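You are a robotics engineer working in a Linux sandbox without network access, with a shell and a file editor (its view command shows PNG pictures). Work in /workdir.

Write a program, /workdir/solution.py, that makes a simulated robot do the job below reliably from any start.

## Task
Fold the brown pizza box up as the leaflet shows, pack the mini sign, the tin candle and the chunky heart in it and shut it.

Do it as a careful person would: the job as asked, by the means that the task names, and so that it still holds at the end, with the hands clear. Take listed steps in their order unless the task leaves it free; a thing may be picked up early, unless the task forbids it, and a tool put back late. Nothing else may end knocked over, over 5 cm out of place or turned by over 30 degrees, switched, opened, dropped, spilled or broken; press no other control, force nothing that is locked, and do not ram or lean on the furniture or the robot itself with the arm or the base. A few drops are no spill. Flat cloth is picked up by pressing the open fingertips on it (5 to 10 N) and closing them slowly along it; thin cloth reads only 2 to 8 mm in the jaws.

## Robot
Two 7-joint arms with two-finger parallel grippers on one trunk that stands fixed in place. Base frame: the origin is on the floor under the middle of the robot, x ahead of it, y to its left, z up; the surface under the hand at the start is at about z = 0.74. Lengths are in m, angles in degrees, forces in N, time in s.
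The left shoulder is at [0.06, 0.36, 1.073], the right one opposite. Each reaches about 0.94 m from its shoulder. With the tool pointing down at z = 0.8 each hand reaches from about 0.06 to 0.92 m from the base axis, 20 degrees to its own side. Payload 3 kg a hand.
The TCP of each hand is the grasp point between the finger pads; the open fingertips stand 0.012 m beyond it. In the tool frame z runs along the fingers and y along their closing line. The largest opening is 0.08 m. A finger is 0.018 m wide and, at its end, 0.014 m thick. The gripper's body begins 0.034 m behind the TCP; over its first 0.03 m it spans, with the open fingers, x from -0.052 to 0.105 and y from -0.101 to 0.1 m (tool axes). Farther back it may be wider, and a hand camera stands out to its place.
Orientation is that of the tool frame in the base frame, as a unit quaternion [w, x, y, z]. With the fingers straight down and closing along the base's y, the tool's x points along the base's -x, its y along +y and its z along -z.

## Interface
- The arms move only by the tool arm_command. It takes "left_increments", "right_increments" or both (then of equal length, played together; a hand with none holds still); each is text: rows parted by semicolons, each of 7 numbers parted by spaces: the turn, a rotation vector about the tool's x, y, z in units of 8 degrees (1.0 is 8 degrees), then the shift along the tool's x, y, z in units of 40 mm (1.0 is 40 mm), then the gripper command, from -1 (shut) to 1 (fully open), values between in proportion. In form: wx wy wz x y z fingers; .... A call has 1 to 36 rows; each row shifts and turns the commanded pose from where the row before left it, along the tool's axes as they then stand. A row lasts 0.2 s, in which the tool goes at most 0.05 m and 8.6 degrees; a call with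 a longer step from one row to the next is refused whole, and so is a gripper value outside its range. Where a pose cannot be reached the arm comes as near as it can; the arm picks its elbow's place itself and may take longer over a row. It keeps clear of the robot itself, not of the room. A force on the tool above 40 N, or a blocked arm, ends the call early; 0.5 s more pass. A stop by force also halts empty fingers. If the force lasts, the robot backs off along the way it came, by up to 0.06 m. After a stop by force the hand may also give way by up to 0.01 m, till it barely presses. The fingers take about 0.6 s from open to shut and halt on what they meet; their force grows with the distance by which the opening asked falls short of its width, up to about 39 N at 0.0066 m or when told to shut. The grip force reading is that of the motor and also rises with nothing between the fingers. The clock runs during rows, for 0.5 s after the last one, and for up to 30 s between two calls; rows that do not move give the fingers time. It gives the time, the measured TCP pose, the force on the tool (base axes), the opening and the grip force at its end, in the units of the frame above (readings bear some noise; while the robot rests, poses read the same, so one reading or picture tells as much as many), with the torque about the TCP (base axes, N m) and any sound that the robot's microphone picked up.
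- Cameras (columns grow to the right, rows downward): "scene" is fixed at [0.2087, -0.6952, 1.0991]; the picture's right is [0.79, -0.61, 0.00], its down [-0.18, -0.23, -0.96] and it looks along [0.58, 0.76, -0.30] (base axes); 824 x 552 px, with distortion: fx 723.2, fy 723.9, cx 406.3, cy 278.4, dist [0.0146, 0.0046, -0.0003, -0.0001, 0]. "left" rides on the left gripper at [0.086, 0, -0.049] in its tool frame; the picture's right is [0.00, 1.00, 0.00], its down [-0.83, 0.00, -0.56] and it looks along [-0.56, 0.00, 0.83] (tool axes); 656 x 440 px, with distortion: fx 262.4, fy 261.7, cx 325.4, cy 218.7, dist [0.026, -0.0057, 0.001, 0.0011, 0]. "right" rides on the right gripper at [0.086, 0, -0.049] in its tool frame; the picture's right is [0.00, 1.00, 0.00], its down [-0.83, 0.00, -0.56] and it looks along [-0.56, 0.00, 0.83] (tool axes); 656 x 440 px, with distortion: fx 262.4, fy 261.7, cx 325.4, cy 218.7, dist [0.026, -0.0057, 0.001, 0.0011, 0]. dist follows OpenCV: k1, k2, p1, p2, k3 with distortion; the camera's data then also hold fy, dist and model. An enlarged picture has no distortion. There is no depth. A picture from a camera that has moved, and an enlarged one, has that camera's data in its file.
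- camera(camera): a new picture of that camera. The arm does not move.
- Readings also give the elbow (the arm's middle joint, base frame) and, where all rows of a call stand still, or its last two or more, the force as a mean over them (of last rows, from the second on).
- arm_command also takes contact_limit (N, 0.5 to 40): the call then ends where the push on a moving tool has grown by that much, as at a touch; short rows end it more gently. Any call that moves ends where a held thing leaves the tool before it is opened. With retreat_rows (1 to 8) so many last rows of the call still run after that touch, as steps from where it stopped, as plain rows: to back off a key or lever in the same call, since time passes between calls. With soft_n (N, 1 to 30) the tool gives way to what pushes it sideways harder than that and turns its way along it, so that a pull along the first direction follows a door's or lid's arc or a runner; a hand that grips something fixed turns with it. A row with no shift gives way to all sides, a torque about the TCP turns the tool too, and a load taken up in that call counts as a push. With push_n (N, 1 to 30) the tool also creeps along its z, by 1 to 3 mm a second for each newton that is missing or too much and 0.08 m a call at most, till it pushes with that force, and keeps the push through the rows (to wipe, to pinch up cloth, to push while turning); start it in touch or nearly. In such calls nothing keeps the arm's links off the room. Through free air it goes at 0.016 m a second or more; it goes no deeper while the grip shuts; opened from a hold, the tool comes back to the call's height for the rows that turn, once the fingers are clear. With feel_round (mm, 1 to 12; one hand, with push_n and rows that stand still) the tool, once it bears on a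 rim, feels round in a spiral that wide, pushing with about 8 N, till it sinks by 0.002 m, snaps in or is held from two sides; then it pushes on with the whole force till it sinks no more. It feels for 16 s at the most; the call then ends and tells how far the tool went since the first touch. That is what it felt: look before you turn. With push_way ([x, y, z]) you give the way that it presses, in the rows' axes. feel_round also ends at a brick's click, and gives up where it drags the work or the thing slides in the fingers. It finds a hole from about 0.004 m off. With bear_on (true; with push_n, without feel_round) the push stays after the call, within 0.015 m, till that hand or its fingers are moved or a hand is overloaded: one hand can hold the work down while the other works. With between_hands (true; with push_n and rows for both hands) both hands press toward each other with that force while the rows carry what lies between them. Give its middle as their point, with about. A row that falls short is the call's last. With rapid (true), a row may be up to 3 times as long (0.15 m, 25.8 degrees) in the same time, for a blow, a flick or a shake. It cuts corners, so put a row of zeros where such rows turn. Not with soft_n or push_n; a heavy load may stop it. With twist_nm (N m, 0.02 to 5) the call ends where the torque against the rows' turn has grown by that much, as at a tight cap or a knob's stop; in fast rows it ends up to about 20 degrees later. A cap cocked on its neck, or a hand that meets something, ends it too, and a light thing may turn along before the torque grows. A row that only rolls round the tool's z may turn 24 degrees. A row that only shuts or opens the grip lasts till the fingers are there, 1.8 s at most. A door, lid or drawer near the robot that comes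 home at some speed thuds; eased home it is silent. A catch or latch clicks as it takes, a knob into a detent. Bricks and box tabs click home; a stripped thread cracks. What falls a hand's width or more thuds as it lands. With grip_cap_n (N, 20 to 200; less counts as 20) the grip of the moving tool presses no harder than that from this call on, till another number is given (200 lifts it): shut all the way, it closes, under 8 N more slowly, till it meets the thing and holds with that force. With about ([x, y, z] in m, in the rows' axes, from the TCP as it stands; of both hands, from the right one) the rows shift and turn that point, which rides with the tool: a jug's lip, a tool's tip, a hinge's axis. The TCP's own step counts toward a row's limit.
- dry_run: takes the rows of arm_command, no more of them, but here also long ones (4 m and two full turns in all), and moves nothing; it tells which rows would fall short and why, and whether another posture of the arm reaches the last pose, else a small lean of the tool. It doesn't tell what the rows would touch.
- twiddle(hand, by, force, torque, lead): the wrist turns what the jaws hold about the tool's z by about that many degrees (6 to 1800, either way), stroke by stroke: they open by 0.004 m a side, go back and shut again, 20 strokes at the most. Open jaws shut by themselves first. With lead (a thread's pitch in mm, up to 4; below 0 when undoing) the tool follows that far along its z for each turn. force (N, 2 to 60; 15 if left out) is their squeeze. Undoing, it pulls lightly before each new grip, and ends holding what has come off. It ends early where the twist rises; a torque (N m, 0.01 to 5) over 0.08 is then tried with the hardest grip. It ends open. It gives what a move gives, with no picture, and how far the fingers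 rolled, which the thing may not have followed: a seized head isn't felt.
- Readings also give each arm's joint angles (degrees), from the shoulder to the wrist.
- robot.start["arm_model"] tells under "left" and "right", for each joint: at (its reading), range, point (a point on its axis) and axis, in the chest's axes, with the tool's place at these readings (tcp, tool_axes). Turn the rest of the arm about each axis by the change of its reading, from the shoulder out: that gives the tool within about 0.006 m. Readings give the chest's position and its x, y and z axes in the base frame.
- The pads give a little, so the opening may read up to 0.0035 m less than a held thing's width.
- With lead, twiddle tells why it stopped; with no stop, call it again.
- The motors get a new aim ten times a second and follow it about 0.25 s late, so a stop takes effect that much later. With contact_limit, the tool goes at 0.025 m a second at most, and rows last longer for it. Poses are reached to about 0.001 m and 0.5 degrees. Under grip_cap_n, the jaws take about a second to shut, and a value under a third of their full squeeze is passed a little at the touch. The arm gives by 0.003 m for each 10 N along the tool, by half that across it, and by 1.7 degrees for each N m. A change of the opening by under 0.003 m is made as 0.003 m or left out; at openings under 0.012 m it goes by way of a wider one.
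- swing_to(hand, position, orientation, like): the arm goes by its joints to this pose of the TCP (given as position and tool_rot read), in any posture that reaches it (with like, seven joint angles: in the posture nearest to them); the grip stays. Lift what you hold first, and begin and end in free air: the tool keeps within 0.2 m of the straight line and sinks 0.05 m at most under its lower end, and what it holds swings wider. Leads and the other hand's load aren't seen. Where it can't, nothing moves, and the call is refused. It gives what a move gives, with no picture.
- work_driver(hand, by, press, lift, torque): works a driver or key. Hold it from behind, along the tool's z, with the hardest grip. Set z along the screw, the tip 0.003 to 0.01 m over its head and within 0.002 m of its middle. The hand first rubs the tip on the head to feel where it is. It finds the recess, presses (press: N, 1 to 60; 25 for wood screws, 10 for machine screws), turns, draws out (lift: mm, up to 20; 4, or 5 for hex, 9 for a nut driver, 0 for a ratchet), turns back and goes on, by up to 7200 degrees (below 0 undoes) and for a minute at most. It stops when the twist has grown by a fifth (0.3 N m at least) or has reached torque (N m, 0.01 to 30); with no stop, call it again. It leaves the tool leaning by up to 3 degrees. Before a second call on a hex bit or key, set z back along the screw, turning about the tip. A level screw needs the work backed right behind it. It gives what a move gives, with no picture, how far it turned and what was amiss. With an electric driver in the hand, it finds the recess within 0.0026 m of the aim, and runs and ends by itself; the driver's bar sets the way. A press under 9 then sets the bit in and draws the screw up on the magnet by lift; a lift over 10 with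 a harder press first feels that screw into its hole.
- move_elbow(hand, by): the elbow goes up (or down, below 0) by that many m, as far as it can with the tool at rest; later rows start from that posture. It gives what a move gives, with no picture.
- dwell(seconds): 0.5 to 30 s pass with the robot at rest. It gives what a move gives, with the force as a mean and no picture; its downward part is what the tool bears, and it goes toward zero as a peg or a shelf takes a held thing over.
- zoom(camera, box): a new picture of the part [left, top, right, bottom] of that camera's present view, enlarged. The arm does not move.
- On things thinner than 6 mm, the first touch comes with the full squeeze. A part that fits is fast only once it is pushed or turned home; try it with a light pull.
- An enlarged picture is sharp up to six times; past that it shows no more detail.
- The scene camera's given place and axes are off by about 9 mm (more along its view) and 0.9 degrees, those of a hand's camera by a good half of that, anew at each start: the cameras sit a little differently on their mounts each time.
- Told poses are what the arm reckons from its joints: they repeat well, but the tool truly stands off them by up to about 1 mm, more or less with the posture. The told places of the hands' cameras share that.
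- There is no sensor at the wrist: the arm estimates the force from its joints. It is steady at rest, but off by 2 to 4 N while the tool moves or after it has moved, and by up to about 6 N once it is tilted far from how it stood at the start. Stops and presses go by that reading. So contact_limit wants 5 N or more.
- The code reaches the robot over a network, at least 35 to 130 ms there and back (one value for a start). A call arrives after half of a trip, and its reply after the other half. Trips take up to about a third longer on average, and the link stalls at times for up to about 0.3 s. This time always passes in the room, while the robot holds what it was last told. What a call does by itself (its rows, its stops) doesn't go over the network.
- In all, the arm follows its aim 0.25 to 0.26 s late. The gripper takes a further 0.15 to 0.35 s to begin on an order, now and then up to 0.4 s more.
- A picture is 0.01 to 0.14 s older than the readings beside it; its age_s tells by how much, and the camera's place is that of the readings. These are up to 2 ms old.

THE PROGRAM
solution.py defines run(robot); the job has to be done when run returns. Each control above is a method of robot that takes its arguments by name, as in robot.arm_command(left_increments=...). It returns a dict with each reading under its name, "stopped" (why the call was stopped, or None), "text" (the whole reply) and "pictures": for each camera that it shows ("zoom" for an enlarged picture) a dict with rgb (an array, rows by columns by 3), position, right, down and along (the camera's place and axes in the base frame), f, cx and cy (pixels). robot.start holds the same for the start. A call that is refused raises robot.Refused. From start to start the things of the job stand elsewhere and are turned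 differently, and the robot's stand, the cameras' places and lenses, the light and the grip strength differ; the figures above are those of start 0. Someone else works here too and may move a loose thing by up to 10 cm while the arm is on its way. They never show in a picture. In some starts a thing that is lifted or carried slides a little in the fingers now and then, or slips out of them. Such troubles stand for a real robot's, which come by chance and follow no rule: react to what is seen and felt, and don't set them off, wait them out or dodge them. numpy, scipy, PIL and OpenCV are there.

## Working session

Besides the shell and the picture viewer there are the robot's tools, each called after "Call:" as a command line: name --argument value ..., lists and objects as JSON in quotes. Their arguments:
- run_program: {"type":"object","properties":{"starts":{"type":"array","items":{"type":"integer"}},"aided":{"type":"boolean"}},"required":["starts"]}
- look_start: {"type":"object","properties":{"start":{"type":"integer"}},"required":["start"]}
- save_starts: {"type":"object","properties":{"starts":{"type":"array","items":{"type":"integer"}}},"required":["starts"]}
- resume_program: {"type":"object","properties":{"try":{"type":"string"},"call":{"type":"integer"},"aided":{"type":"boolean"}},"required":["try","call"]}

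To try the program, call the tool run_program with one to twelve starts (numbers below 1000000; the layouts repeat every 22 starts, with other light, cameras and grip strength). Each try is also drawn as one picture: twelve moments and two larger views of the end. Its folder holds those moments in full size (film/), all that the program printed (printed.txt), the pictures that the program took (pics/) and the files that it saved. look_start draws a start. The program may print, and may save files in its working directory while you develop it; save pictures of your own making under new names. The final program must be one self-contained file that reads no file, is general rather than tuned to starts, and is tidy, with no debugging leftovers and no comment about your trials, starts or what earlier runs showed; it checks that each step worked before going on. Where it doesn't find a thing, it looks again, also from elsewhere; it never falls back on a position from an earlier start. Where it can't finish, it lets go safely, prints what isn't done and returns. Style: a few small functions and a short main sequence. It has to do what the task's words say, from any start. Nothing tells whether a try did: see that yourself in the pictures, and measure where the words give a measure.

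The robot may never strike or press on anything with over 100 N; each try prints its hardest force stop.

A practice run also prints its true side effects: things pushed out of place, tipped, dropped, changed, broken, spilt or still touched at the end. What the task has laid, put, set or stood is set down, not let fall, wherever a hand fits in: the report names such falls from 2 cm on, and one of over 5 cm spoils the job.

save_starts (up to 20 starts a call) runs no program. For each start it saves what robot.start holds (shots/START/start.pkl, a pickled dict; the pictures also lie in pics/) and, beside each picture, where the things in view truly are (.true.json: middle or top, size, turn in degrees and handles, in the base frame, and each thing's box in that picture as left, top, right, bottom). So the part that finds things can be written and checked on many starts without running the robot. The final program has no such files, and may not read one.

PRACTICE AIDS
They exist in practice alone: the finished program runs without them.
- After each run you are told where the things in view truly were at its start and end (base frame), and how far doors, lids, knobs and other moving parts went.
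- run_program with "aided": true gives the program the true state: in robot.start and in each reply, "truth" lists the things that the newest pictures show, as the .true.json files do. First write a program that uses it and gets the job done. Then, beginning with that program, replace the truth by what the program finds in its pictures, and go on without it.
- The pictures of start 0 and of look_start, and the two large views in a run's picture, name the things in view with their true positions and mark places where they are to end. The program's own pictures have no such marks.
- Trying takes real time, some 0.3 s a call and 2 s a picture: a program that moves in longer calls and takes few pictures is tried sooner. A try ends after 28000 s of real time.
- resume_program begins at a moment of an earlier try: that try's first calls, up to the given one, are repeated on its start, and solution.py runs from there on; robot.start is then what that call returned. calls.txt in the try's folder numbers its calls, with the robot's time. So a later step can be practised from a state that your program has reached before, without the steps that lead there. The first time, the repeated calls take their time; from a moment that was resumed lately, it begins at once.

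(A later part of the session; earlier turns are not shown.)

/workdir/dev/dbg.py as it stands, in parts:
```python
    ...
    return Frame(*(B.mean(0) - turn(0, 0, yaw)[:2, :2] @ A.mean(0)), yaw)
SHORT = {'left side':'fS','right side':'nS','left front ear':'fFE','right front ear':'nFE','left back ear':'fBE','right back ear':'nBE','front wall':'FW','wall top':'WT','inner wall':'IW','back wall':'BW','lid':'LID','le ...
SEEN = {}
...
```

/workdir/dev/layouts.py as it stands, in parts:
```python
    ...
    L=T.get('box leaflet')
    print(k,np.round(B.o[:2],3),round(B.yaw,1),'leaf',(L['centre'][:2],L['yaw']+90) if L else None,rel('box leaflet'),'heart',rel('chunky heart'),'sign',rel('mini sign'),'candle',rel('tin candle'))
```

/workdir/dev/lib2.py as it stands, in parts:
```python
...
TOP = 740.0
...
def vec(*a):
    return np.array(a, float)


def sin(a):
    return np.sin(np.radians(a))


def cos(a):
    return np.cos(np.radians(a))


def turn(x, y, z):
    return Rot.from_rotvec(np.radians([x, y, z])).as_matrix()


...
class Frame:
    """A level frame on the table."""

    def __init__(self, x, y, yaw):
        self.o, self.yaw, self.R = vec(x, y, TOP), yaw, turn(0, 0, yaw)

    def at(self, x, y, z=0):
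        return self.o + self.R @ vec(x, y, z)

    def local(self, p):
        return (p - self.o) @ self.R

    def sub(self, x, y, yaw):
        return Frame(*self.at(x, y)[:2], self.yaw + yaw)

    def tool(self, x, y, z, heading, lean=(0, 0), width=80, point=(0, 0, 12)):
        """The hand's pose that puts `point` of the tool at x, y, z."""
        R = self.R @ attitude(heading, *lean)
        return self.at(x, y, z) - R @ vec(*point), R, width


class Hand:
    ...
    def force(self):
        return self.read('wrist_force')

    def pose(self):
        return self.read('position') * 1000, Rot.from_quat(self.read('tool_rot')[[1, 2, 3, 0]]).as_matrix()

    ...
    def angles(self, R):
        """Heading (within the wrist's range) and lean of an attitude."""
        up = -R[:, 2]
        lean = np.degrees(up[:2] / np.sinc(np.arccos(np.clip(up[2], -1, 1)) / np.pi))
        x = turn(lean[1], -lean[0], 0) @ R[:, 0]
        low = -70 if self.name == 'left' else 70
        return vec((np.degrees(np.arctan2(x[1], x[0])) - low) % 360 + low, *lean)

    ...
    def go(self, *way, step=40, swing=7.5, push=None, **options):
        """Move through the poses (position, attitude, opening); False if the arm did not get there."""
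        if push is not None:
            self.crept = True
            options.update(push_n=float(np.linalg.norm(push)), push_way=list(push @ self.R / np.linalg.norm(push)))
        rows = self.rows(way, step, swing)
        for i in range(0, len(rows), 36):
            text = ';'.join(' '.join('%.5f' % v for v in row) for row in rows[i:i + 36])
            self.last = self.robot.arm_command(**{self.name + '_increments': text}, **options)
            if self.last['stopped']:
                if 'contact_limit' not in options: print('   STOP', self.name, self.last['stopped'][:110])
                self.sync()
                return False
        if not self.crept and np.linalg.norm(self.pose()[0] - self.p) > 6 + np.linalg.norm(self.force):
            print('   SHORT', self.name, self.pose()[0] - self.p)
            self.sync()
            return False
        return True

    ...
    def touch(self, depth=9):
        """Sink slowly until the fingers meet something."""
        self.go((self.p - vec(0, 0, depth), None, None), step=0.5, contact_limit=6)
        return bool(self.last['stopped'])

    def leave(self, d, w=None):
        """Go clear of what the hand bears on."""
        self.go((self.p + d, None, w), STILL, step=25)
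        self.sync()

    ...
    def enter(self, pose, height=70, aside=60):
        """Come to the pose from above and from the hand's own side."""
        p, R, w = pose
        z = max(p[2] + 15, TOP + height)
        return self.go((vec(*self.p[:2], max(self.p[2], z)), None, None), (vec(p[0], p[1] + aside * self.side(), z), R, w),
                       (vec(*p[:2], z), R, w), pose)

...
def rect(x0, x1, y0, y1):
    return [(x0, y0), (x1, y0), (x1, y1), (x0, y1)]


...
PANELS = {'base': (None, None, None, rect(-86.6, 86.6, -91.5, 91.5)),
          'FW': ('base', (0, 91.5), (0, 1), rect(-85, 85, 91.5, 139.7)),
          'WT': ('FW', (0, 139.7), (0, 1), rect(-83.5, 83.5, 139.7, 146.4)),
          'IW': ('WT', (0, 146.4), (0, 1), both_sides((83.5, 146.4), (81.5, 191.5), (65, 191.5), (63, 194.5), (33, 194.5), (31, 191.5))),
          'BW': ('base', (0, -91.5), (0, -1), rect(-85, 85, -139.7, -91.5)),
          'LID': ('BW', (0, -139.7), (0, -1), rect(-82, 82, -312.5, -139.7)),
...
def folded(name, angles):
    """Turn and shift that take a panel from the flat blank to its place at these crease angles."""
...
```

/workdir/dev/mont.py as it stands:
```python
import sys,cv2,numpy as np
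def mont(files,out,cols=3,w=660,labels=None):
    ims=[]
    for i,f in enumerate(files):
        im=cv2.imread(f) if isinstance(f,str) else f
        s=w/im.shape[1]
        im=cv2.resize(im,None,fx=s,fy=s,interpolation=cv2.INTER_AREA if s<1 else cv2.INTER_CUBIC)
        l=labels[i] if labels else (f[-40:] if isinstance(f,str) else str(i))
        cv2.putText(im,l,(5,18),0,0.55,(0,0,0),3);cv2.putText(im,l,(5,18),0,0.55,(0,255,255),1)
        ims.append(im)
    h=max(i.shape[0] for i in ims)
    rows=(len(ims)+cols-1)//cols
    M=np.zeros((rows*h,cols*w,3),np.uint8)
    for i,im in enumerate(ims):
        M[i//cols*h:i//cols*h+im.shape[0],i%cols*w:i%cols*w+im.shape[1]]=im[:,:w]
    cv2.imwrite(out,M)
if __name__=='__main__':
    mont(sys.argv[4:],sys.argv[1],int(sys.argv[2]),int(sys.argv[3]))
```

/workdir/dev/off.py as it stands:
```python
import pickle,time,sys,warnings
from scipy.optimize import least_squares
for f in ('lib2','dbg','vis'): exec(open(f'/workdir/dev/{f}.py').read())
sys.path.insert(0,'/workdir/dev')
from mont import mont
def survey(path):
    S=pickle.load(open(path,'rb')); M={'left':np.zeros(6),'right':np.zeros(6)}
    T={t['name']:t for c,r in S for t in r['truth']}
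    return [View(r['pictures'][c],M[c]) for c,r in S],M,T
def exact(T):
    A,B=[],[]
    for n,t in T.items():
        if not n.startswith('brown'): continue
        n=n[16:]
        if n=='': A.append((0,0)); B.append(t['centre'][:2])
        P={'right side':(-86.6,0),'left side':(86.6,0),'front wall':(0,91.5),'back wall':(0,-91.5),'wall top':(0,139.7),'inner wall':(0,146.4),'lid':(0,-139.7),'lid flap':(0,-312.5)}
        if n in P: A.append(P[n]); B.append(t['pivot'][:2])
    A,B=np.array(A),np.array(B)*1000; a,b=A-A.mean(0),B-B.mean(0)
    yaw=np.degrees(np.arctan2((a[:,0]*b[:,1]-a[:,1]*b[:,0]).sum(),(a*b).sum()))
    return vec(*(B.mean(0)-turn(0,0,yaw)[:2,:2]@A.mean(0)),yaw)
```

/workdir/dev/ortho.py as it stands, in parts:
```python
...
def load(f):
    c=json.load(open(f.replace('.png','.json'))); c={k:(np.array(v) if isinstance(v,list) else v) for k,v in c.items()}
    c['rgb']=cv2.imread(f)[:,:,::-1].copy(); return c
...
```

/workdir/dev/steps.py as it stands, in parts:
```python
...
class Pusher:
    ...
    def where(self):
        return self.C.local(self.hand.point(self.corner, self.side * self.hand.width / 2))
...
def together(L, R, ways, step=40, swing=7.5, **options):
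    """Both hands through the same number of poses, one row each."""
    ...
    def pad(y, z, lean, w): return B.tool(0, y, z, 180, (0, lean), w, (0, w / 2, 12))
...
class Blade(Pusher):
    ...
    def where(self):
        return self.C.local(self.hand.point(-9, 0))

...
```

View /workdir/dev/m1.jpg

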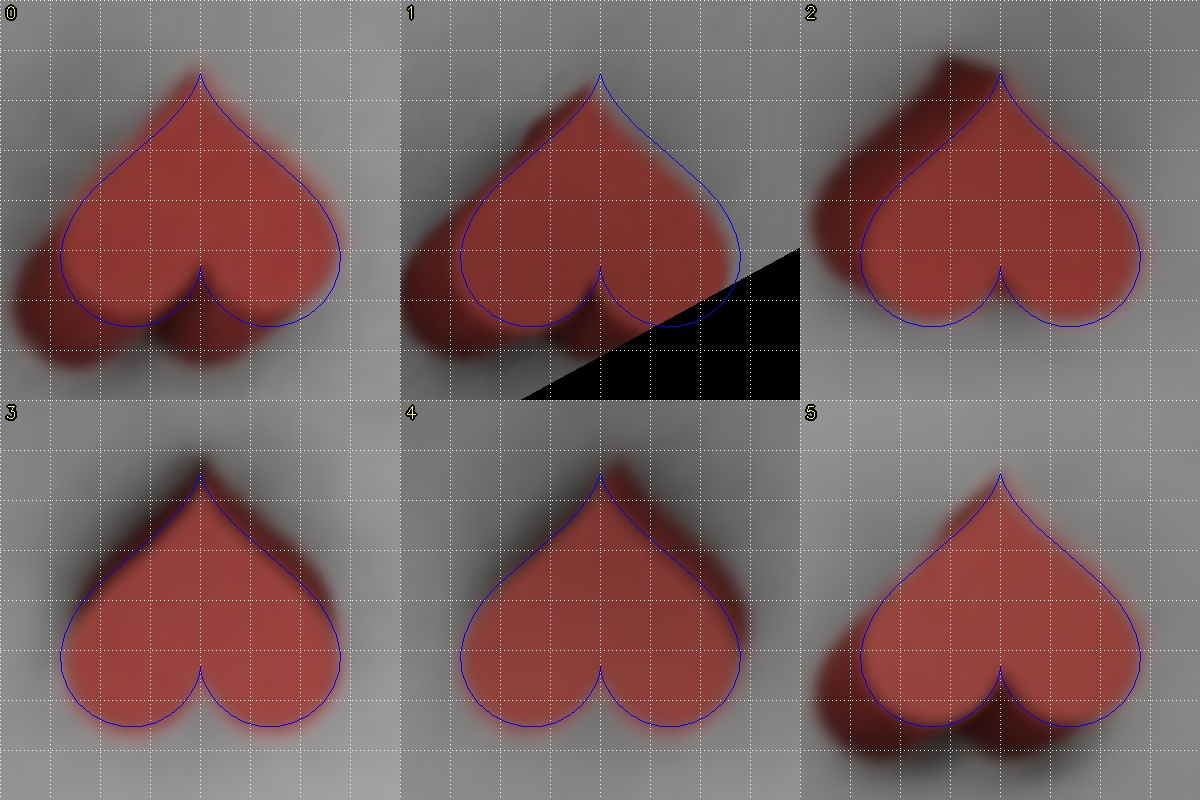

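```bash
cd /workdir; cat > dev/vis.py <<'E'


# ------------------------------------------------------------------ seeing

class View:
    """A hand camera's picture, its colours measured against the table's grey.

    `mount` holds the camera's errors: a turn, a shift, and how many pixels colours bleed."""

    def __init__(self, picture, mount):
        self.mount = mount
        self.eye, self.axes = vec(*picture['position']) * 1000, np.array([picture[k] for k in ('right', 'down', 'along')])
        self.f, self.c = vec(picture['f'], picture['fy']), vec(picture['cx'], picture['cy'])
        K = vec([self.f[0], 0, self.c[0]], [0, self.f[1], self.c[1]], [0, 0, 1])
        rgb = cv2.GaussianBlur(cv2.undistort(picture['rgb'], K, vec(*picture['dist'])).astype(np.float32) + 1, (0, 0), 0.8)
        sample = self.plan(rgb, np.arange(540, 900, 5), np.arange(-420, 360, 5), 0).reshape(-1, 3)
        sample = sample[sample.min(1) > 50]
        warmth = sample[:, 0] / sample[:, 2]
        self.rgb = rgb / np.median(sample[warmth < np.percentile(warmth, 10) + 0.1], 0)
        red, green, blue = np.moveaxis(self.rgb, 2, 0)
        self.light, self.warmth = self.rgb.mean(2), red - blue
        self.red = np.clip((red - 1.6 * green) / 0.25, 0, 1)
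        self.brown = np.clip(self.warmth / self.light / 0.15 - 0.7, 0, 1) * (red < 1.8 * green)
        self.white = np.clip((self.light - 1.05) / 0.2, 0, 1) * np.clip(2 - self.warmth / self.light / 0.09, 0, 1)

    def pixel(self, P):
        q = (P - self.eye) @ self.axes.T @ turn(*self.mount[:3]) + self.mount[3:6]
        return q[..., :2] / np.maximum(q[..., 2:], 1) * self.f + self.c

    def ground(self, uv, z=0):
        """Where the rays through these pixels meet the level z above the table."""
        back = turn(*self.mount[:3]).T @ self.axes
        eye = self.eye - self.mount[3:6] @ back
        ray = np.concatenate([(uv - self.c) / self.f, np.ones_like(uv[..., :1])], -1) @ back
        return eye + ray * (TOP + z - eye[2]) / np.minimum(ray[..., 2:], -0.01)

    @staticmethod
    def read(image, uv):
        """The image at these pixels; NaN at its rim and among the fingers."""
        values = cv2.remap(image.astype(np.float32), uv.astype(np.float32), None, cv2.INTER_LINEAR)
        values[~((uv > (16, 12)) & (uv < (image.shape[1] - 16, 0.7 * image.shape[0]))).all(-1)] = np.nan
        return values

    def plan(self, image, xs, ys, z):
        """The image as a map of the level z above the table."""
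        return self.read(image, self.pixel(grid(xs, ys, z)))


def grid(xs, ys, z=0):
    return np.stack(np.meshgrid(xs, ys, [TOP + z], indexing='ij'), -1)[:, :, 0]


def fill(shape, polygons):
    mask = np.zeros(shape, np.float32)
    for polygon in polygons:
        cv2.fillPoly(mask, [np.round(np.clip(polygon, -2000, 2000) * 16).astype(np.int32)], 1, shift=4)
    return mask


def common(views, colour, xs, ys, z):
    """How much of a colour all the views that see a place find there."""
    return np.nan_to_num(np.fmin.reduce([view.plan(getattr(view, colour), xs, ys, z) for view in views]))


def match(plan, xs, ys, shape, yaws, rim, unsure=lambda polygons: []):
    """The frame in which a shape best matches a map, and how much it stands out from its rim (0 to 1)."""
    cell, best = xs[1] - xs[0], []
    half, width = int((np.linalg.norm(np.concatenate(shape), axis=1).max() + 2 * rim) / cell), int(rim / cell) * 2 + 1
    plan = np.pad(plan, half)
    for yaw in yaws:
        polygons = [polygon @ turn(0, 0, yaw)[:2, :2].T for polygon in shape]
        inside, most = (fill((2 * half + 1,) * 2, [p[:, ::-1] / cell + half for p in some]) for some in (polygons, polygons + unsure(polygons)))
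        around = cv2.dilate(most, cv2.getStructuringElement(cv2.MORPH_ELLIPSE, (width, width))) - most
        _, score, _, (j, i) = cv2.minMaxLoc(cv2.matchTemplate(plan, inside / inside.sum() - around / around.sum(), cv2.TM_CCORR))
        best.append((score, xs[i], ys[j], yaw))
    score, *pose = max(best)
    return Frame(*pose), score


XS, YS = np.arange(330, 1150, 4.0), np.arange(-680, 640, 4.0)


class Table:
    """The top's edges: the first long straight lines out from the blank."""

    def __init__(self, views, box):
        bare = fill((len(XS), len(YS)), [((box.panel(*face)[:, :2] - (XS[0], YS[0])) / 4)[:, ::-1] for face in box.faces(views[0])])
        maps = np.array([view.plan(view.rgb, XS, YS, 0) for view in views])
        maps[:, cv2.dilate(bare, np.ones((7, 7))) > 0] = np.nan
        middle = box.at(0, -80)
        self.near = self.edge(maps[:, :, abs(YS + 50) < 320], XS, middle[0], -1)
        sideways = maps[:, abs(XS - self.near - 150) < 135].swapaxes(1, 2)
        self.right, self.left = (self.edge(sideways, YS, middle[1] + 250 * way, way) for way in (-1, 1))

    @staticmethod
    def edge(maps, places, start, way):
        step = np.linalg.norm(maps[:, 2:] - maps[:, :-2], axis=-1).swapaxes(0, 1).reshape(len(places) - 2, -1)
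        lines = np.array([np.percentile(row[row > 0], 35) if (row > 0).sum() > 25 else 0 for row in step])
        places = places[1:-1]
        ahead = (places - start) * way > 0
        first = places[ahead & (lines > 0.1)][::way][:1]
        if not len(first):
            return places[ahead & (lines > 0)][::way][-1]
        return np.average(places, weights=lines ** 2 * (abs(places - first - 3 * way) < 6))

    def holds(self, P, margin=0):
        return (P[..., 0] > self.near + margin) & (P[..., 1] > self.right + margin) & (P[..., 1] < self.left - margin)


def find_leaflet(views, box):
    """Points all over the leaflet, which is found by its lower edge."""
    plan = np.nan_to_num(np.fmin.reduce([view.plan(view.white + view.brown, XS, YS, 5) for view in views]), nan=0.5)
    plan[XS < box.o[0] + 100] = 0
    plan *= 1 - fill(plan.shape, [((box.panel(*face)[:, :2] - (XS[0], YS[0])) / 4)[:, ::-1] for face in box.faces(views[0])])
    foot, score = match(plan, XS, YS, [np.array(rect(0, 30, -210, 210))], range(-40, 41, 2), 30,
                        lambda polygons: [polygons[0] + polygons[0][1] - polygons[0][0]])
    return foot, score


def find_box(views, angles):
    """Roughly where the box is, from the brown that is seen."""
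    footprint = [Box(0, 0, 0, angles).panel(name, np.c_[outline, np.zeros(len(outline))]) for name, (*_, outline) in PANELS.items()]
    frame, score = match(common(views, 'brown', XS, YS, 3), XS, YS, [p[:, :2] for p in footprint if p[:, 2].max() < TOP + 70], range(-180, 180, 3), 20)
    return Box(*frame.o[:2], frame.yaw, angles), score


def find_item(views, item, table):
    """Where on the table an item's top is seen, and how clearly."""
    xs, ys = np.arange(table.near - 10, table.near + 520, 2.5), np.arange(table.right - 10, table.left + 10, 2.5)
    return match(common(views, item.colour, xs, ys, item.height), xs, ys, [item.outline], range(0, item.period, 6), 10)


def sight_item(view, item, around):
    """The same from one close view, in which the item's flanks show as well."""
    for reach, cell, yaws in ((130, 2, range(0, item.period, 6)), (60, 0.7, np.arange(-6, 6.1, 1.5))):
        xs, ys = (np.arange(-reach, reach, cell) + around.o[i] for i in (0, 1))
        flank = (view.eye - around.o)[:2] * item.height / (view.eye[2] - TOP)
        around, score = match(common([view], item.colour, xs, ys, item.height), xs, ys, [item.outline], yaws + around.yaw * (cell < 1), 10,
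                              lambda polygons: [polygons[0] + flank * t for t in (0.25, 0.5, 0.75, 1)])
    return around, score


class Item:
    """A thing to pack. It is gripped across its own y axis; `period` is the turn after which it looks the same."""

    def __init__(self, name, colour, outline, height, period):
        self.name, self.colour, self.outline, self.height, self.period = name, colour, np.array(outline), height, period


def items():
    a = np.arange(0, 360, 10)
    heart = np.c_[28 * sin(a) ** 3, 1.76 * (2.5 + 13 * cos(a) - 5 * cos(2 * a) - 2 * cos(3 * a) - cos(4 * a))]
    return [Item('mini sign', 'white', rect(-45, 45, -25, 25), 22, 180), Item('tin candle', 'white', 25 * np.c_[cos(a), sin(a)], 32, 1),
            Item('chunky heart', 'red', heart, 20, 360)]


class Box(Frame):
    """Where the box is, and how far its creases are bent."""

    def __init__(self, x, y, yaw, angles=()):
        super().__init__(x, y, yaw)
        self.angles = dict(angles)

    def bent(self, **angles):
        return Box(*self.o[:2], self.yaw, {**self.angles, **angles})

    def panel(self, name, points):
        R, t = folded(name, self.angles)
        return (points @ R.T + t) @ self.R.T + self.o

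    def faces(self, view):
        """Each panel's outline, on the face that is turned to the camera."""
        for name, (*_, outline) in PANELS.items():
            under, over = self.panel(name, vec((*outline[0], 0), (*outline[0], 3)))
            yield name, np.c_[outline, np.full(len(outline), 3.0 * ((view.eye - over) @ (over - under) > 0))]

    def mask(self, view):
        return fill(view.light.shape, [view.pixel(self.panel(*face)) for face in self.faces(view)])


def edge_marks(view, box, reach):
    """Points on the box's silhouette, panel by panel, with where their edge is seen and the way across it."""
    mask, steps, marks = box.mask(view), np.arange(-reach - 2, reach + 2.1, 0.5), []
    for name, face in box.faces(view):
        sides = np.roll(face, -1, 0) - face
        counts = np.linalg.norm(sides, axis=1).astype(int) // 5
        points = np.concatenate([a + side * (np.arange(n)[:, None] + 1) / (n + 1) for a, side, n in zip(face, sides, counts)])
        uv = view.pixel(box.panel(name, points))
        along = view.pixel(box.panel(name, points + 0.01 * np.repeat(sides, counts, 0))) - uv
        across = along[:, ::-1] * (1, -1) / (np.linalg.norm(along, axis=1, keepdims=True) + 1e-9)
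        cover = view.read(mask, uv[:, None] + across[:, None] * vec(-4, -2, 2, 4)[:, None])
        across *= np.where(cover[:, :1] > 0.5, 1, -1)
        warmth, brown = (view.read(image, uv[:, None] + across[:, None] * steps[:, None]) for image in (view.warmth, view.brown))
        fall = np.nan_to_num((warmth[:, :-8] - warmth[:, 8:]) * (brown[:, :-8] - brown[:, 8:] > 0.4))
        weights = np.fmax(-np.diff(warmth), 0) ** 2 * (abs(np.arange(len(steps) - 1) - fall.argmax(1)[:, None] - 3.5) < 5)
        seen = uv + across * (weights @ (steps[1:] - 0.25) / (weights.sum(1) + 1e-9))[:, None]
        keep = (abs(cover @ (1, 1, -1, -1)) == 2) & np.isfinite(warmth).all(1) & (fall.max(1) > 0.1)
        if keep.any():
            marks.append((view, name, points[keep], seen[keep], across[keep]))
    return marks


def fit_box(views, box, mounts=(), reaches=(12, 8, 4, 3)):
    """Fit the box, and on request the cameras' mounts, to the edges seen. Also gives how many edge points agree."""
    creases = list(box.angles)
    x = start = vec(*box.o[:2], box.yaw, *box.angles.values(), *np.ravel(mounts))
    spread = vec(20, 20, 5, *[2 if angle in (89, 90) else 8 for angle in box.angles.values()], *[0.5, 0.5, 0.5, 5, 5, 7, 1] * len(mounts))

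    def state(x):
        for mount, value in zip(mounts, x[3 + len(creases):].reshape(-1, 7)):
            mount[:] = value
        return Box(*x[:3], zip(creases, x[3:]))

    def misses(x):
        box = state(x)
        return np.concatenate([[], *[((view.pixel(box.panel(name, points)) - seen) * across).sum(1) + view.mount[6] for view, name, points, seen, across in marks]])

    for reach in reaches:
        marks = [mark for view in views for mark in edge_marks(view, state(x), reach)]
        x = least_squares(lambda x: np.r_[misses(x), (x - start) / spread], x, loss='cauchy', f_scale=reach / 4, x_scale=spread, max_nfev=8).x
    return state(x), (abs(misses(x)) < 1.5).sum()
E
sed -i 's/np.zeros(6)/np.zeros(7)/g' dev/off.py
cat > dev/t1.py <<'E'
exec(open('/workdir/dev/off.py').read())
np.set_printoptions(precision=1); ims=[]
for path in sys.argv[1:]:
    V,M,T=survey(path+'/survey.pkl'); t=time.time()
    if '081' in path: V=V[:4]
    B0,s=find_box(V,{}); t1=time.time()
    B,ag=fit_box(V,B0,list(M.values()),(14,10,6,4,3))
    tab=Table(V,B); F,fs=find_leaflet(V,B)
    print(path[5:],'%.2f'%s,vec(*B.o[:2],B.yaw)-exact(T),ag,M['left'],M['right'],vec(tab.near,tab.right,tab.left),'leaf',vec(*F.o[:2],F.yaw),'%.2f'%fs,'%.1f %.1f'%(t1-t,time.time()-t1))
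    out=''
    im=np.nan_to_num(np.nanmedian([v.plan(v.rgb,XS,YS,0) for v in V],0)); im=np.clip(im*150,0,255).astype(np.uint8)[:,:,::-1].copy()
    px=lambda P: np.round(((np.array(P)[...,:2]-(XS[0],YS[0]))/4)[...,::-1]*16).astype(np.int32)
    for it in items():
        f,s=find_item(V,it,tab); tt=T.get(it.name)
        out+='   %s %.2f %s'%(it.name[-5:],s,tt and vec(*(f.o[:2]-vec(*tt['centre'][:2])*1000),(f.yaw-tt['yaw']+it.period/2)%it.period-it.period/2))
        cv2.polylines(im,[px([f.at(*p) for p in it.outline])],True,(255,0,0),1,cv2.LINE_AA,4)
    print(out)
    cv2.polylines(im,[px([(1100,tab.left),(tab.near,tab.left),(tab.near,tab.right),(1100,tab.right)]),px([F.at(30,-210),F.at(0,-210),F.at(0,210),F.at(30,210)])],False,(0,255,0),1,cv2.LINE_AA,4)
    ims.append(im[::-1,::-1].copy())
mont(ims,'dev/m1.jpg',3 if len(ims)<7 else 4,500 if len(ims)<7 else 420,[p[9:] for p in sys.argv[1:]])
E
python3 -W ignore dev/t1.py runs/081_start* runs/082_start6
```

```text
081_start13 0.76 [ 0.4  0.2 -0.2] 665 [ 0.1 -0.5 -0.2 -0.7  5.9 -5.6  0.2] [ 0.4 -0.1 -0.4 -1.7  3.2  1.9 -0. ] [ 505.5 -438.5  378.6] leaf [930.  36.   0.] 0.57 0.4 1.1
    sign 0.84 [-2.  0.  0.]   andle 0.92 [0. 1. 0.]   heart 0.81 [-4.  -0.5  5. ]
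081_start15 0.88 [ 0.1  0.3 -0.1] 799 [-0.9 -0.5  0.5  6.8  0.5  8.8  0.7] [-0.2 -0.7  0.1  2.1 -5.1 10.8  1. ] [ 454.9 -390.8  430. ] leaf [830.  -8.  -6.] 0.46 0.4 1.2
    sign 0.89 [ 1.4 -1.3 -2. ]   andle 0.92 [-2.6  0.7  0. ]   heart 0.83 [0.9 1.2 1. ]
081_start19 0.91 [ 0.6 -0.2  0.1] 756 [ 0.1  0.3  0.3 -0.6  4.9  0.1  0.2] [-0.3 -0.1  0.  -2.5  1.3  8.7  0.2] [ 456.6 -388.1  429.6] leaf [810. -24.   8.] 0.54 0.4 1.1
    sign 0.64 [ 1.1  4.4 -8. ]   andle 0.91 [1.6 1.9 0. ]   heart 0.84 [-0.4  0.9 -4. ]
081_start2 0.94 [-0.1  1.2  0.1] 784 [  0.1   0.3  -0.1   1.2  -2.2 -12.7   0.2] [-0.8 -1.  -0.2 -5.3 -1.7 -7.8  1.1] [ 504.1 -340.8  479. ] leaf [898. -48.  -2.] 0.54 0.4 1.0
    sign 0.89 [-0.9  1.2  0. ]   andle 0.90 [ 2.6 -1.8  0. ]   heart 0.82 [-3.4  0.2  1. ]
081_start4 0.79 [ 1.  -0.8  0.2] 699 [-0.2  0.1 -0.4  2.6 -5.9  0.9  0.2] [-0.3 -0.1 -0.5 -2.5 -4.5  4.2  0.2] [ 505.8 -488.9  328. ] leaf [ 830. -632.    2.] 0.33 0.4 1.1
    sign 0.80 [-0.2  1.1 -3. ]   andle 0.91 [ 0.3 -1.9  0. ]   heart 0.74 [-0.7 -2.4  1. ]
082_start6 0.73 [ 0.3  0.9 -0.4] 602 [ 0.2  0.3  0.3  2.4  1.7 -4.7  0.5] [ 0.  -0.5  0.1  0.1  2.9  3.3  0.6] [ 453.2 -387.8  430.2] leaf [842. -24.   6.] 0.55 0.4 1.0
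    sign 0.90 [-2.3 -0.8  2. ]   andle 0.56 [-235.8  -23.3    0. ]   heart 0.87 [-0.8 -0.8 -5. ]
```

View /workdir/dev/m1.jpg

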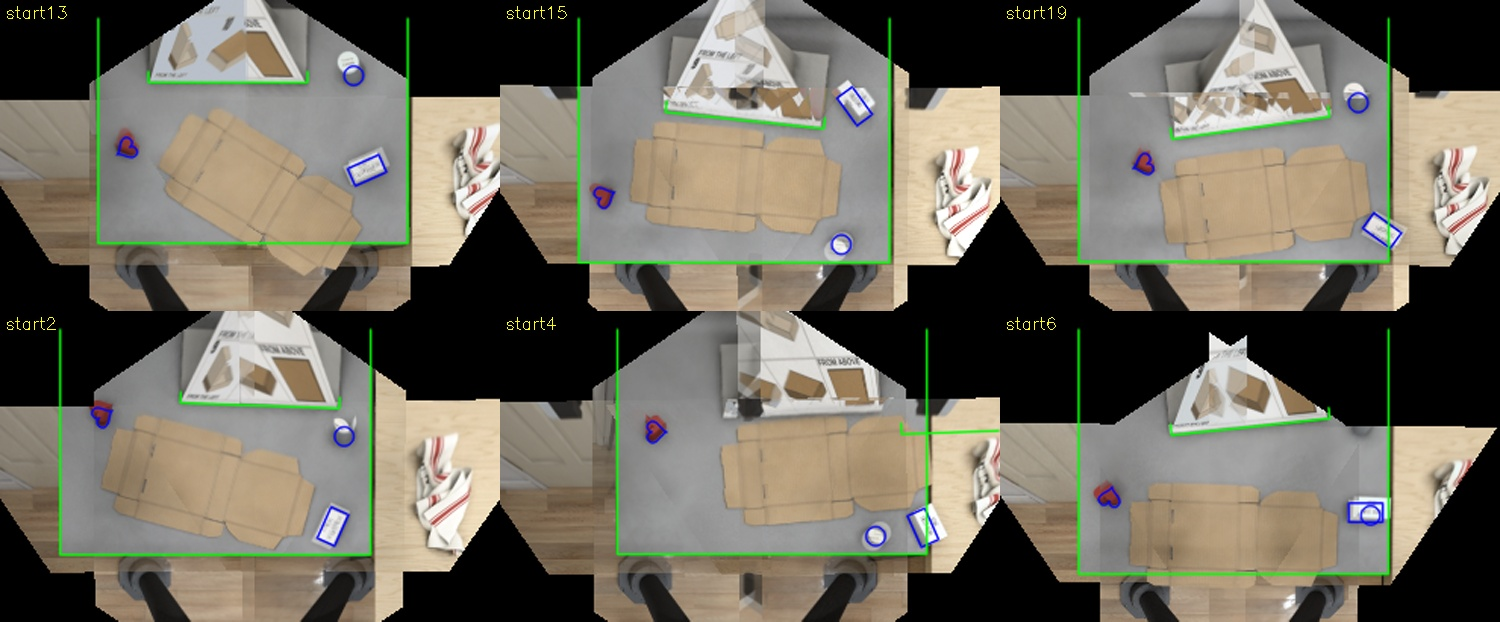

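```bash
cd /workdir; python3 - <<'E'
s=open('dev/vis.py').read()
s=s.replace("""        values[~((uv > (16, 12)) & (uv < (image.shape[1] - 16, 0.7 * image.shape[0]))).all(-1)] = np.nan
""","""        u, v = abs(uv[..., 0] / image.shape[1] - 0.5), uv[..., 1] / image.shape[0]
        values[(u > 0.475) | (v < 0.03) | (v > np.where(u < 0.1, 0.9, 0.63))] = np.nan
""")
s=s.replace("def find_leaflet(views, box):","def find_leaflet(views, box, table):").replace("plan[XS < box.o[0] + 100] = 0","plan[(XS < table.near + 250)[:, None] | ~table.holds(grid(XS, YS), 10)] = 0")
open('dev/vis.py','w').write(s)
E
sed -i 's/find_leaflet(V,B)/find_leaflet(V,B,tab)/' dev/t1.py
cat > dev/t6.py <<'E'
exec(open('/workdir/dev/off.py').read())
import json,glob
ims=[]; out={}
for k in range(22):
    st=pickle.load(open(f'shots/{k}/start.pkl','rb')); T={}
    for f in glob.glob(f'shots/{k}/pics/*.true.json'):
        for t in json.load(open(f))['things']: T[t['name']]=t
    M={'left':np.zeros(7),'right':np.zeros(7)}
    V=[View(st['pictures'][c],M[c]) for c in M]; B=Box(*exact(T))
    tab=Table(V,B)
    sc=st['pictures']['scene']; 
    im=np.nan_to_num(np.nanmedian([v.plan(v.rgb,XS,YS,0) for v in V],0))*150
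    S=View(sc,np.zeros(7)); S.read=lambda image,uv: cv2.remap(image,uv.astype(np.float32),None,cv2.INTER_LINEAR,borderValue=(np.nan,)*3)
    im2=np.nan_to_num(S.plan(S.rgb,XS,YS,0))*150
    F,fs=find_leaflet(V+[S],B,tab)
    im=np.where(im>0,im,im2); im=np.clip(im,0,255).astype(np.uint8)[:,:,::-1].copy()
    px=lambda P: np.round(((np.array(P)[...,:2]-(XS[0],YS[0]))/4)[...,::-1]*16).astype(np.int32)
    cv2.polylines(im,[px([(1100,tab.left),(tab.near,tab.left),(tab.near,tab.right),(1100,tab.right)]),px([F.at(30,-210),F.at(0,-210),F.at(0,210),F.at(30,210)])],False,(0,255,0),1,cv2.LINE_AA,4)
    print(k,vec(tab.near,tab.right,tab.left),'leaf',vec(*F.o[:2],F.yaw),'%.2f'%fs)
    ims.append(im[::-1,::-1].copy())
mont(ims,'dev/m1.jpg',5,330)
E
python3 -W ignore dev/t6.py
```

```text
0 [ 552.2 -386.5  420.6] leaf [930. -80.  -6.] 0.48
1 [ 454.  -482.9  330.6] leaf [902. -40.  10.] 0.46
2 [ 495.6 -339.8  485.1] leaf [886. -48.   0.] 0.45
3 [ 454.4 -386.1  427.5] leaf [1086. -168.    2.] 0.57
4 [ 499.8 -475.7  329.5] leaf [1082. -180.  -10.] 0.40
5 [ 552.3 -541.8  270.7] leaf [886. -36.   2.] 0.50
6 [ 458.9 -383.8  432.4] leaf [846. -20.   6.] 0.46
7 [ 555.3 -481.9  632. ] leaf [1114.  -88.    0.] 0.64
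8 [ 622.  -485.4  322.3] leaf [1110. -260.   -2.] 0.54
9 [ 456.7 -286.4  523.7] leaf [1114.  300.    2.] 0.60
10 [ 453.3 -382.8  427.7] leaf [1106. -180.    2.] 0.48
11 [ 499.4 -440.8  387. ] leaf [906.  24.   2.] 0.53
12 [ 505.2 -441.2  381. ] leaf [ 890. -148.    4.] 0.47
13 [ 510.8 -439.6  388.4] leaf [1062. -116.  -18.] 0.33
14 [ 558.4 -438.9  375.2] leaf [954.  52.  -6.] 0.48
15 [ 542.  -379.8  433.6] leaf [1106. -168.   -4.] 0.54
16 [ 531.7 -386.8  420.7] leaf [1110.  200.    2.] 0.52
17 [ 503.4 -487.   324.4] leaf [882. -12.  -2.] 0.42
18 [ 462.  -383.1  425. ] leaf [1114.  -64.    0.] 0.45
19 [ 459.4 -385.8  427.8] leaf [810. -32.   6.] 0.47
20 [ 647.1 -430.6  373.3] leaf [958.  12.   2.] 0.48
21 [ 555.5 -438.9  385.9] leaf [1114. -220.    0.] 0.65
```

View /workdir/dev/m1.jpg

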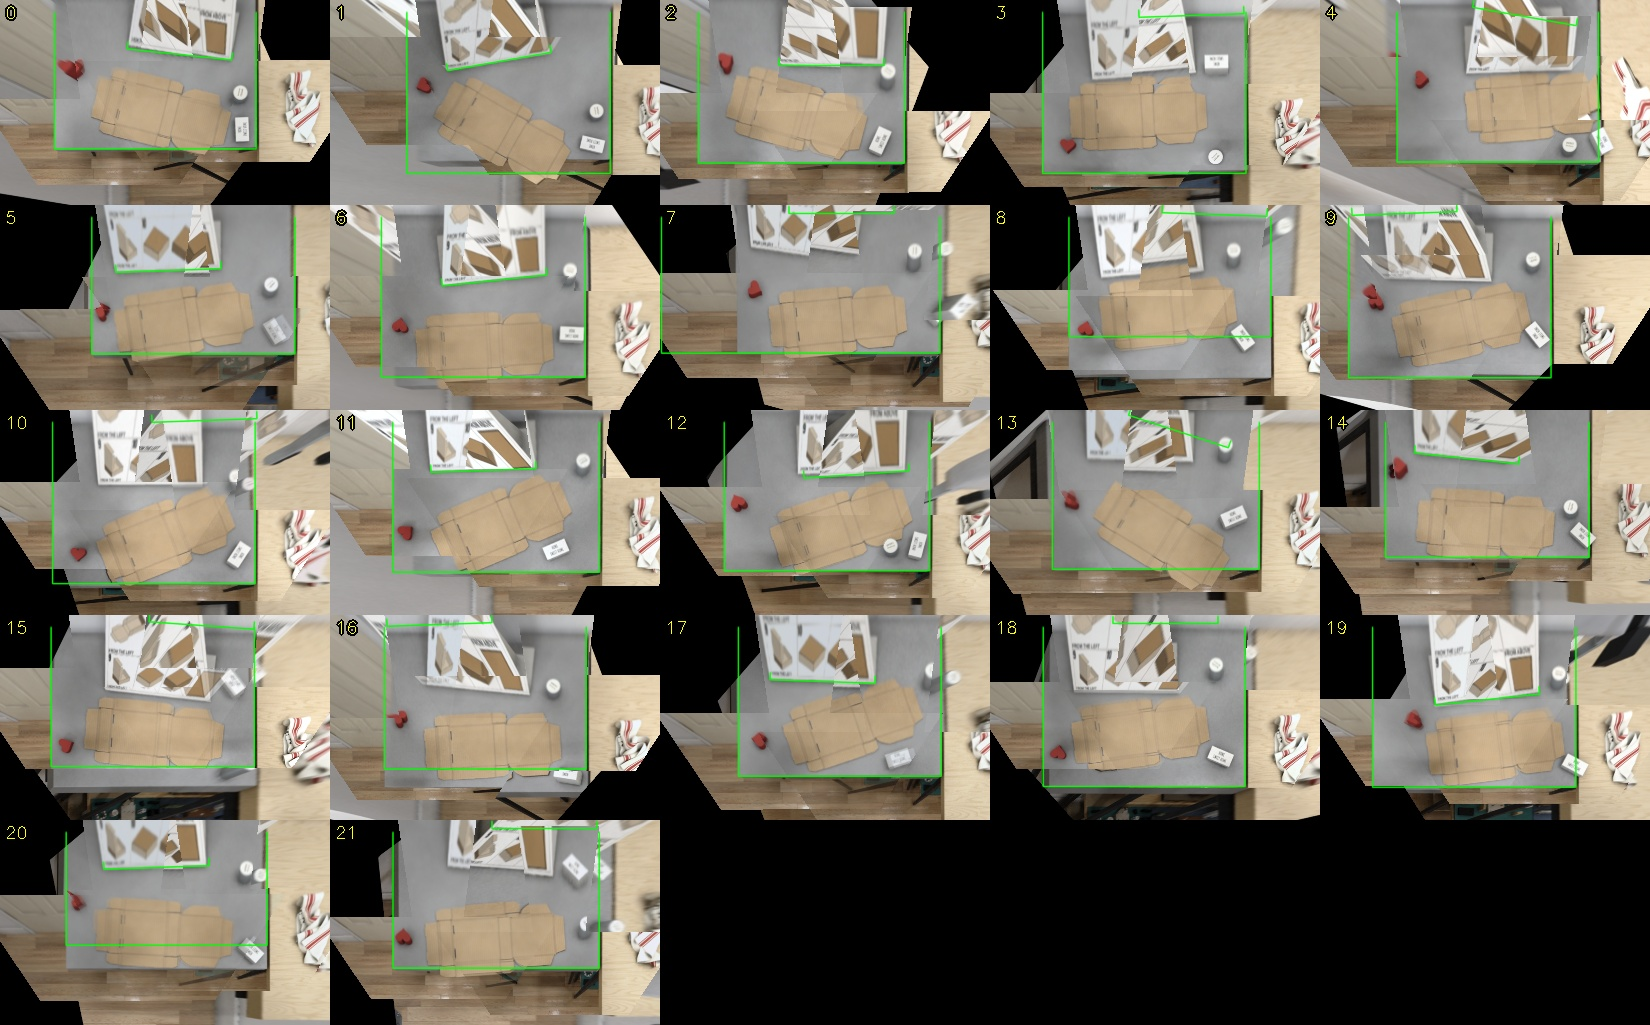

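```bash
cd /workdir
cat > dev/a_base.py <<'E'
"""Fold the pizza box, pack the sign, the candle and the heart in it, and shut it.

Lengths are in mm and angles in degrees. The box's frame lies on the table under the middle of its
base, with x toward the far side wall and y toward the front wall.
"""
import cv2
import numpy as np
from numpy.linalg import norm
from scipy.optimize import least_squares
from scipy.spatial import cKDTree
from scipy.spatial.transform import Rotation

TOP = 740.0
STILL = (None, None, None)


class Stopped(Exception):
    """A move did not go as planned; the step may be tried again."""


class Unfinished(Exception):
    """The job cannot be carried on."""


# ------------------------------------------------------------------ geometry

def vec(*a):
    return np.array(a, float)


def sin(a):
    return np.sin(np.radians(a))


def cos(a):
    return np.cos(np.radians(a))


def turn(x, y, z):
    return Rotation.from_rotvec(np.radians([x, y, z])).as_matrix()


def attitude(heading, lean_x=0, lean_y=0):
    """The tool pointing down, its camera toward `heading`, its wrist leaning toward +x and +y."""
    return turn(-lean_y, lean_x, 0) @ turn(0, 0, heading) @ turn(180, 0, 0)


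class Frame:
    """A level frame on the table."""

    def __init__(self, x, y, yaw):
        self.o, self.yaw, self.R = vec(x, y, TOP), yaw, turn(0, 0, yaw)

    def at(self, x, y, z=0):
        return self.o + self.R @ vec(x, y, z)

    def local(self, p):
        return (p - self.o) @ self.R

    def sub(self, x, y, yaw):
        return Frame(*self.at(x, y)[:2], self.yaw + yaw)

    def toward(self, other, share):
        return Frame(*(self.o + share * (other.o - self.o))[:2], self.yaw + share * (other.yaw - self.yaw))

    def tool(self, x, y, z, heading, lean=(0, 0), width=80, point=(0, 0, 12)):
        """The hand's pose (position, attitude, opening) that puts `point` of the tool at x, y, z."""
        R = self.R @ attitude(heading, *lean)
        return self.at(x, y, z) - R @ vec(*point), R, width


ROOM = Frame(0, 0, 0)


def rect(x0, x1, y0, y1):
    return [(x0, y0), (x1, y0), (x1, y1), (x0, y1)]


def mirrored(*half):
    return [*half, *[(-x, y) for x, y in half[::-1]]]


def side_panels(name, s):
    def flip(*outline):
        return [(x * s, y) for x, y in outline]
    side = name + ' side'
    return {side: ('base', (86.6 * s, 0), (s, 0), flip(*rect(86.6, 134.6, -88.2, 88.2))),
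            name + ' front ear': (side, (0, 88.2), (0, 1), flip((90, 88.2), (133, 88.2), (133, 127.5), (122.5, 147), (90, 147))),
            name + ' back ear': (side, (0, -88.2), (0, -1), flip((90, -88.2), (133, -88.2), (133, -123), (122.5, -143), (90, -143))),
            name + ' wing': ('lid', (82 * s, 0), (s, 0), flip((82, -305), (122.3, -290), (122.3, -192), (112.5, -173), (99, -157), (82, -145)))}


# The blank's panels: the parent, a point of the crease, the way outward from it, and the outline when flat.
PANELS = {'base': (None, None, None, rect(-86.6, 86.6, -91.5, 91.5)),
          'front wall': ('base', (0, 91.5), (0, 1), rect(-85, 85, 91.5, 139.7)),
          'wall top': ('front wall', (0, 139.7), (0, 1), rect(-83.5, 83.5, 139.7, 146.4)),
          'inner wall': ('wall top', (0, 146.4), (0, 1), mirrored((83.5, 146.4), (81.5, 191.5), (65, 191.5), (63, 194.5), (33, 194.5), (31, 191.5))),
          'back wall': ('base', (0, -91.5), (0, -1), rect(-85, 85, -139.7, -91.5)),
          'lid': ('back wall', (0, -139.7), (0, -1), rect(-82, 82, -312.5, -139.7)),
          'flap': ('lid', (0, -312.5), (0, -1), mirrored((76, -312.5), (65.5, -351.7))),
          **side_panels('far', 1), **side_panels('near', -1)}


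def folded(name, angles):
    """The turn and shift that take a panel from the flat blank to its place at these crease angles."""
    parent, point, out, _ = PANELS[name]
    if parent is None:
        return np.eye(3), np.zeros(3)
    R, o = turn(*(angles.get(name, 0) * vec(out[1], -out[0], 0))), vec(*point, 1.5)
    Rp, tp = folded(parent, angles)
    return Rp @ R, Rp @ (o - R @ o) + tp


def carried(name, angles, x, y):
    """Where a point of a panel's outer face comes to be."""
    R, t = folded(name, angles)
    return R @ vec(x, y, 0) + t


class Box(Frame):
    """Where the box is, and how far its creases are bent."""

    def __init__(self, x, y, yaw, angles=()):
        super().__init__(x, y, yaw)
        self.angles = dict(angles)

    def bent(self, angles):
        return Box(*self.o[:2], self.yaw, {**self.angles, **angles})

    def panel(self, name, points):
        R, t = folded(name, self.angles)
        return (points @ R.T + t) @ self.R.T + self.o

    def outlines(self):
        return [self.panel(name, np.c_[outline, np.zeros(len(outline))]) for name, (*_, outline) in PANELS.items()]

    def faces(self, eye):
        """Each panel's outline, on the face that is turned to the eye."""
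        for name, (*_, outline) in PANELS.items():
            under, over = self.panel(name, vec((*outline[0], 0), (*outline[0], 3)))
            yield name, np.c_[outline, np.full(len(outline), 3.0 * ((eye - over) @ (over - under) > 0))]


def along_outline(outline, step):
    """Points all round a polygon, and the side that each lies on."""
    sides = np.roll(outline, -1, 0) - outline
    counts = np.maximum(norm(sides, axis=1) // step, 1).astype(int)
    points = [corner + side * (np.arange(n)[:, None] + 0.5) / n for corner, side, n in zip(outline, sides, counts)]
    return np.concatenate(points), np.repeat(sides, counts, 0)


# ------------------------------------------------------------------ moving

class Hand:
    """One arm. It keeps track of the commanded pose (p, R, w), which the rows are relative to."""

    def __init__(self, robot, name):
        self.robot, self.name, self.side = robot, name, 1 if name == 'left' else -1
        self.shoulder, self.mount = vec(60, 360 * self.side, 1073), np.zeros(7)
        self.reply, self.way_out = robot.start, np.zeros(3)
        self.w = self.width
        self.sync()

    def read(self, key):
        return np.array(self.reply[self.name + '_' + key])

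    @property
    def width(self):
        return float(self.read('width')) * 1000

    def pose(self):
        return self.read('position') * 1000, Rotation.from_quat(self.read('tool_rot')[[1, 2, 3, 0]]).as_matrix()

    def point(self, x=0, y=0, z=12):
        p, R = self.pose()
        return p + R @ vec(x, y, z)

    def sync(self):
        (self.p, self.R), self.crept = self.pose(), False

    def angles(self, R):
        """The heading, as the wrist's range has it, and the lean of an attitude."""
        up = -R[:, 2]
        lean = np.degrees(up[:2] / np.sinc(np.arccos(np.clip(up[2], -1, 1)) / np.pi))
        x = turn(lean[1], -lean[0], 0) @ R[:, 0]
        low = -70 * self.side
        return vec((np.degrees(np.arctan2(x[1], x[0])) - low) % 360 + low, *lean)

    def path(self, way, step=40, swing=7.5):
        """One pose for each row on the way through the given ones, in which None keeps a part as it is."""
        poses = [(self.p, self.R, self.w)]
        for goal in way:
            p, R, w = (old if new is None else new for old, new in zip(poses[-1], goal))
            p0, a0, a = poses[-1][0], self.angles(poses[-1][1]), self.angles(R)
            n = max(1, int(np.ceil(max(norm(p - p0) / step, norm(a - a0) / swing) - 1e-6)))
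            poses += [(p0 + t * (p - p0), attitude(*(a0 + t * (a - a0))), w) for t in np.arange(1, n + 1) / n]
        return poses[1:]

    def rows(self, poses):
        rows = []
        for p, R, w in poses:
            spin = np.degrees(Rotation.from_matrix(self.R.T @ R).as_rotvec())
            rows.append(' '.join('%.5f' % v for v in (*spin / 8, *(p - self.p) @ self.R / 40, np.clip(w / 40 - 1, -1, 1))))
            self.p, self.R, self.w = p, R, w
        return ';'.join(rows)

    def go(self, *way, step=40, swing=7.5, push=None, **options):
        if push is not None:
            options.update(push_n=float(norm(push)), push_way=list(push @ self.R / norm(push)))
        return play({self: self.path(way, step, swing)}, **options)

    def shift(self, d, w=None, **options):
        return self.go((self.p + d, None, w), **options)

    def jaws(self, w):
        self.go((None, None, w), *[STILL] * 4)

    def press(self, force, **options):
        self.go(*[STILL] * 4, push=vec(0, 0, -force), **options)

    def touch(self, depth=9):
        """Sink slowly until the fingers meet something."""
        if not self.shift(vec(0, 0, -depth), step=0.5, contact_limit=6):
            raise Stopped('nothing was felt under the %s hand' % self.name)

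    def enter(self, pose, height=70, aside=60):
        """Come to the pose from above and from the hand's own side."""
        p, R, w = pose
        z = max(p[2] + 15, TOP + height)
        self.go((vec(*self.p[:2], max(self.p[2], z)), None, None), (vec(p[0], p[1] + aside * self.side, z), R, w), (vec(*p[:2], z), R, w), pose)

    def leave(self, d, w=None):
        """Go clear of what the hand bears on."""
        self.go((self.p + d, None, w), STILL, step=25)
        self.sync()


def play(paths, **options):
    """Send hands along their paths, together. True if a touch that was asked for ended the move."""
    count = max(map(len, paths.values()))
    for i in range(0, count, 36):
        rows = {hand.name + '_increments': hand.rows((path + path[-1:] * count)[i:min(i + 36, count)]) for hand, path in paths.items()}
        reply = next(iter(paths)).robot.arm_command(**rows, **options)
        trouble = reply['stopped']
        for hand in paths:
            hand.reply, hand.crept = reply, hand.crept or 'push_n' in options
            if not hand.crept and norm(hand.pose()[0] - hand.p) > 6 + norm(hand.read('wrist_force')):
                trouble = trouble or 'the %s hand fell short' % hand.name
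        if trouble:
            for hand in paths:
                hand.sync()
            if reply['stopped'] and 'contact_limit' in options:
                return True
            raise Stopped(trouble)
    return False
E
python3 - <<'E'
exec(open('/workdir/dev/a_base.py').read())
print(attitude(180).round(3), attitude(90,5,3).round(3))
E
grep -n "finger\|def \|rail\|block" dev/world.py | head -30; grep -h "heard" -r runs/06*/printed.txt | head -3
```

```text
[[-1.  0.  0.]
 [ 0.  1.  0.]
 [ 0.  0. -1.]] [[-0.002  0.996 -0.087]
 [ 0.999 -0.002 -0.052]
 [-0.052 -0.087 -0.995]]
6:def rect(x0,x1,y0,y1): return [(x0,y0),(x1,y0),(x1,y1),(x0,y1)]
14:def place(A):
21:def build():
23:    def mesh(name,V):
33:def solve(h,pose,q=None):
39:def card_gap(B,A,k,parts=range(8,12),skip=()):
49:def check(B,A,pl,pr,ql=None,qr=None):
54:def show(tag,r): print(tag,' '.join(f'{k}={"/".join(map(str,v))}' for k,v in r.items()))
55:def swivel(h,q,pose,deg):
64:def pad(C,heading,u,v,z,w=80,lean=(3,0)):
66:def holder(B,x,y,psi,lean=0,w=80): return B.tool(x,y,3+9*sin(abs(lean)),psi,(lean*cos(psi),lean*sin(psi)),w)
['heard: click, click']
```

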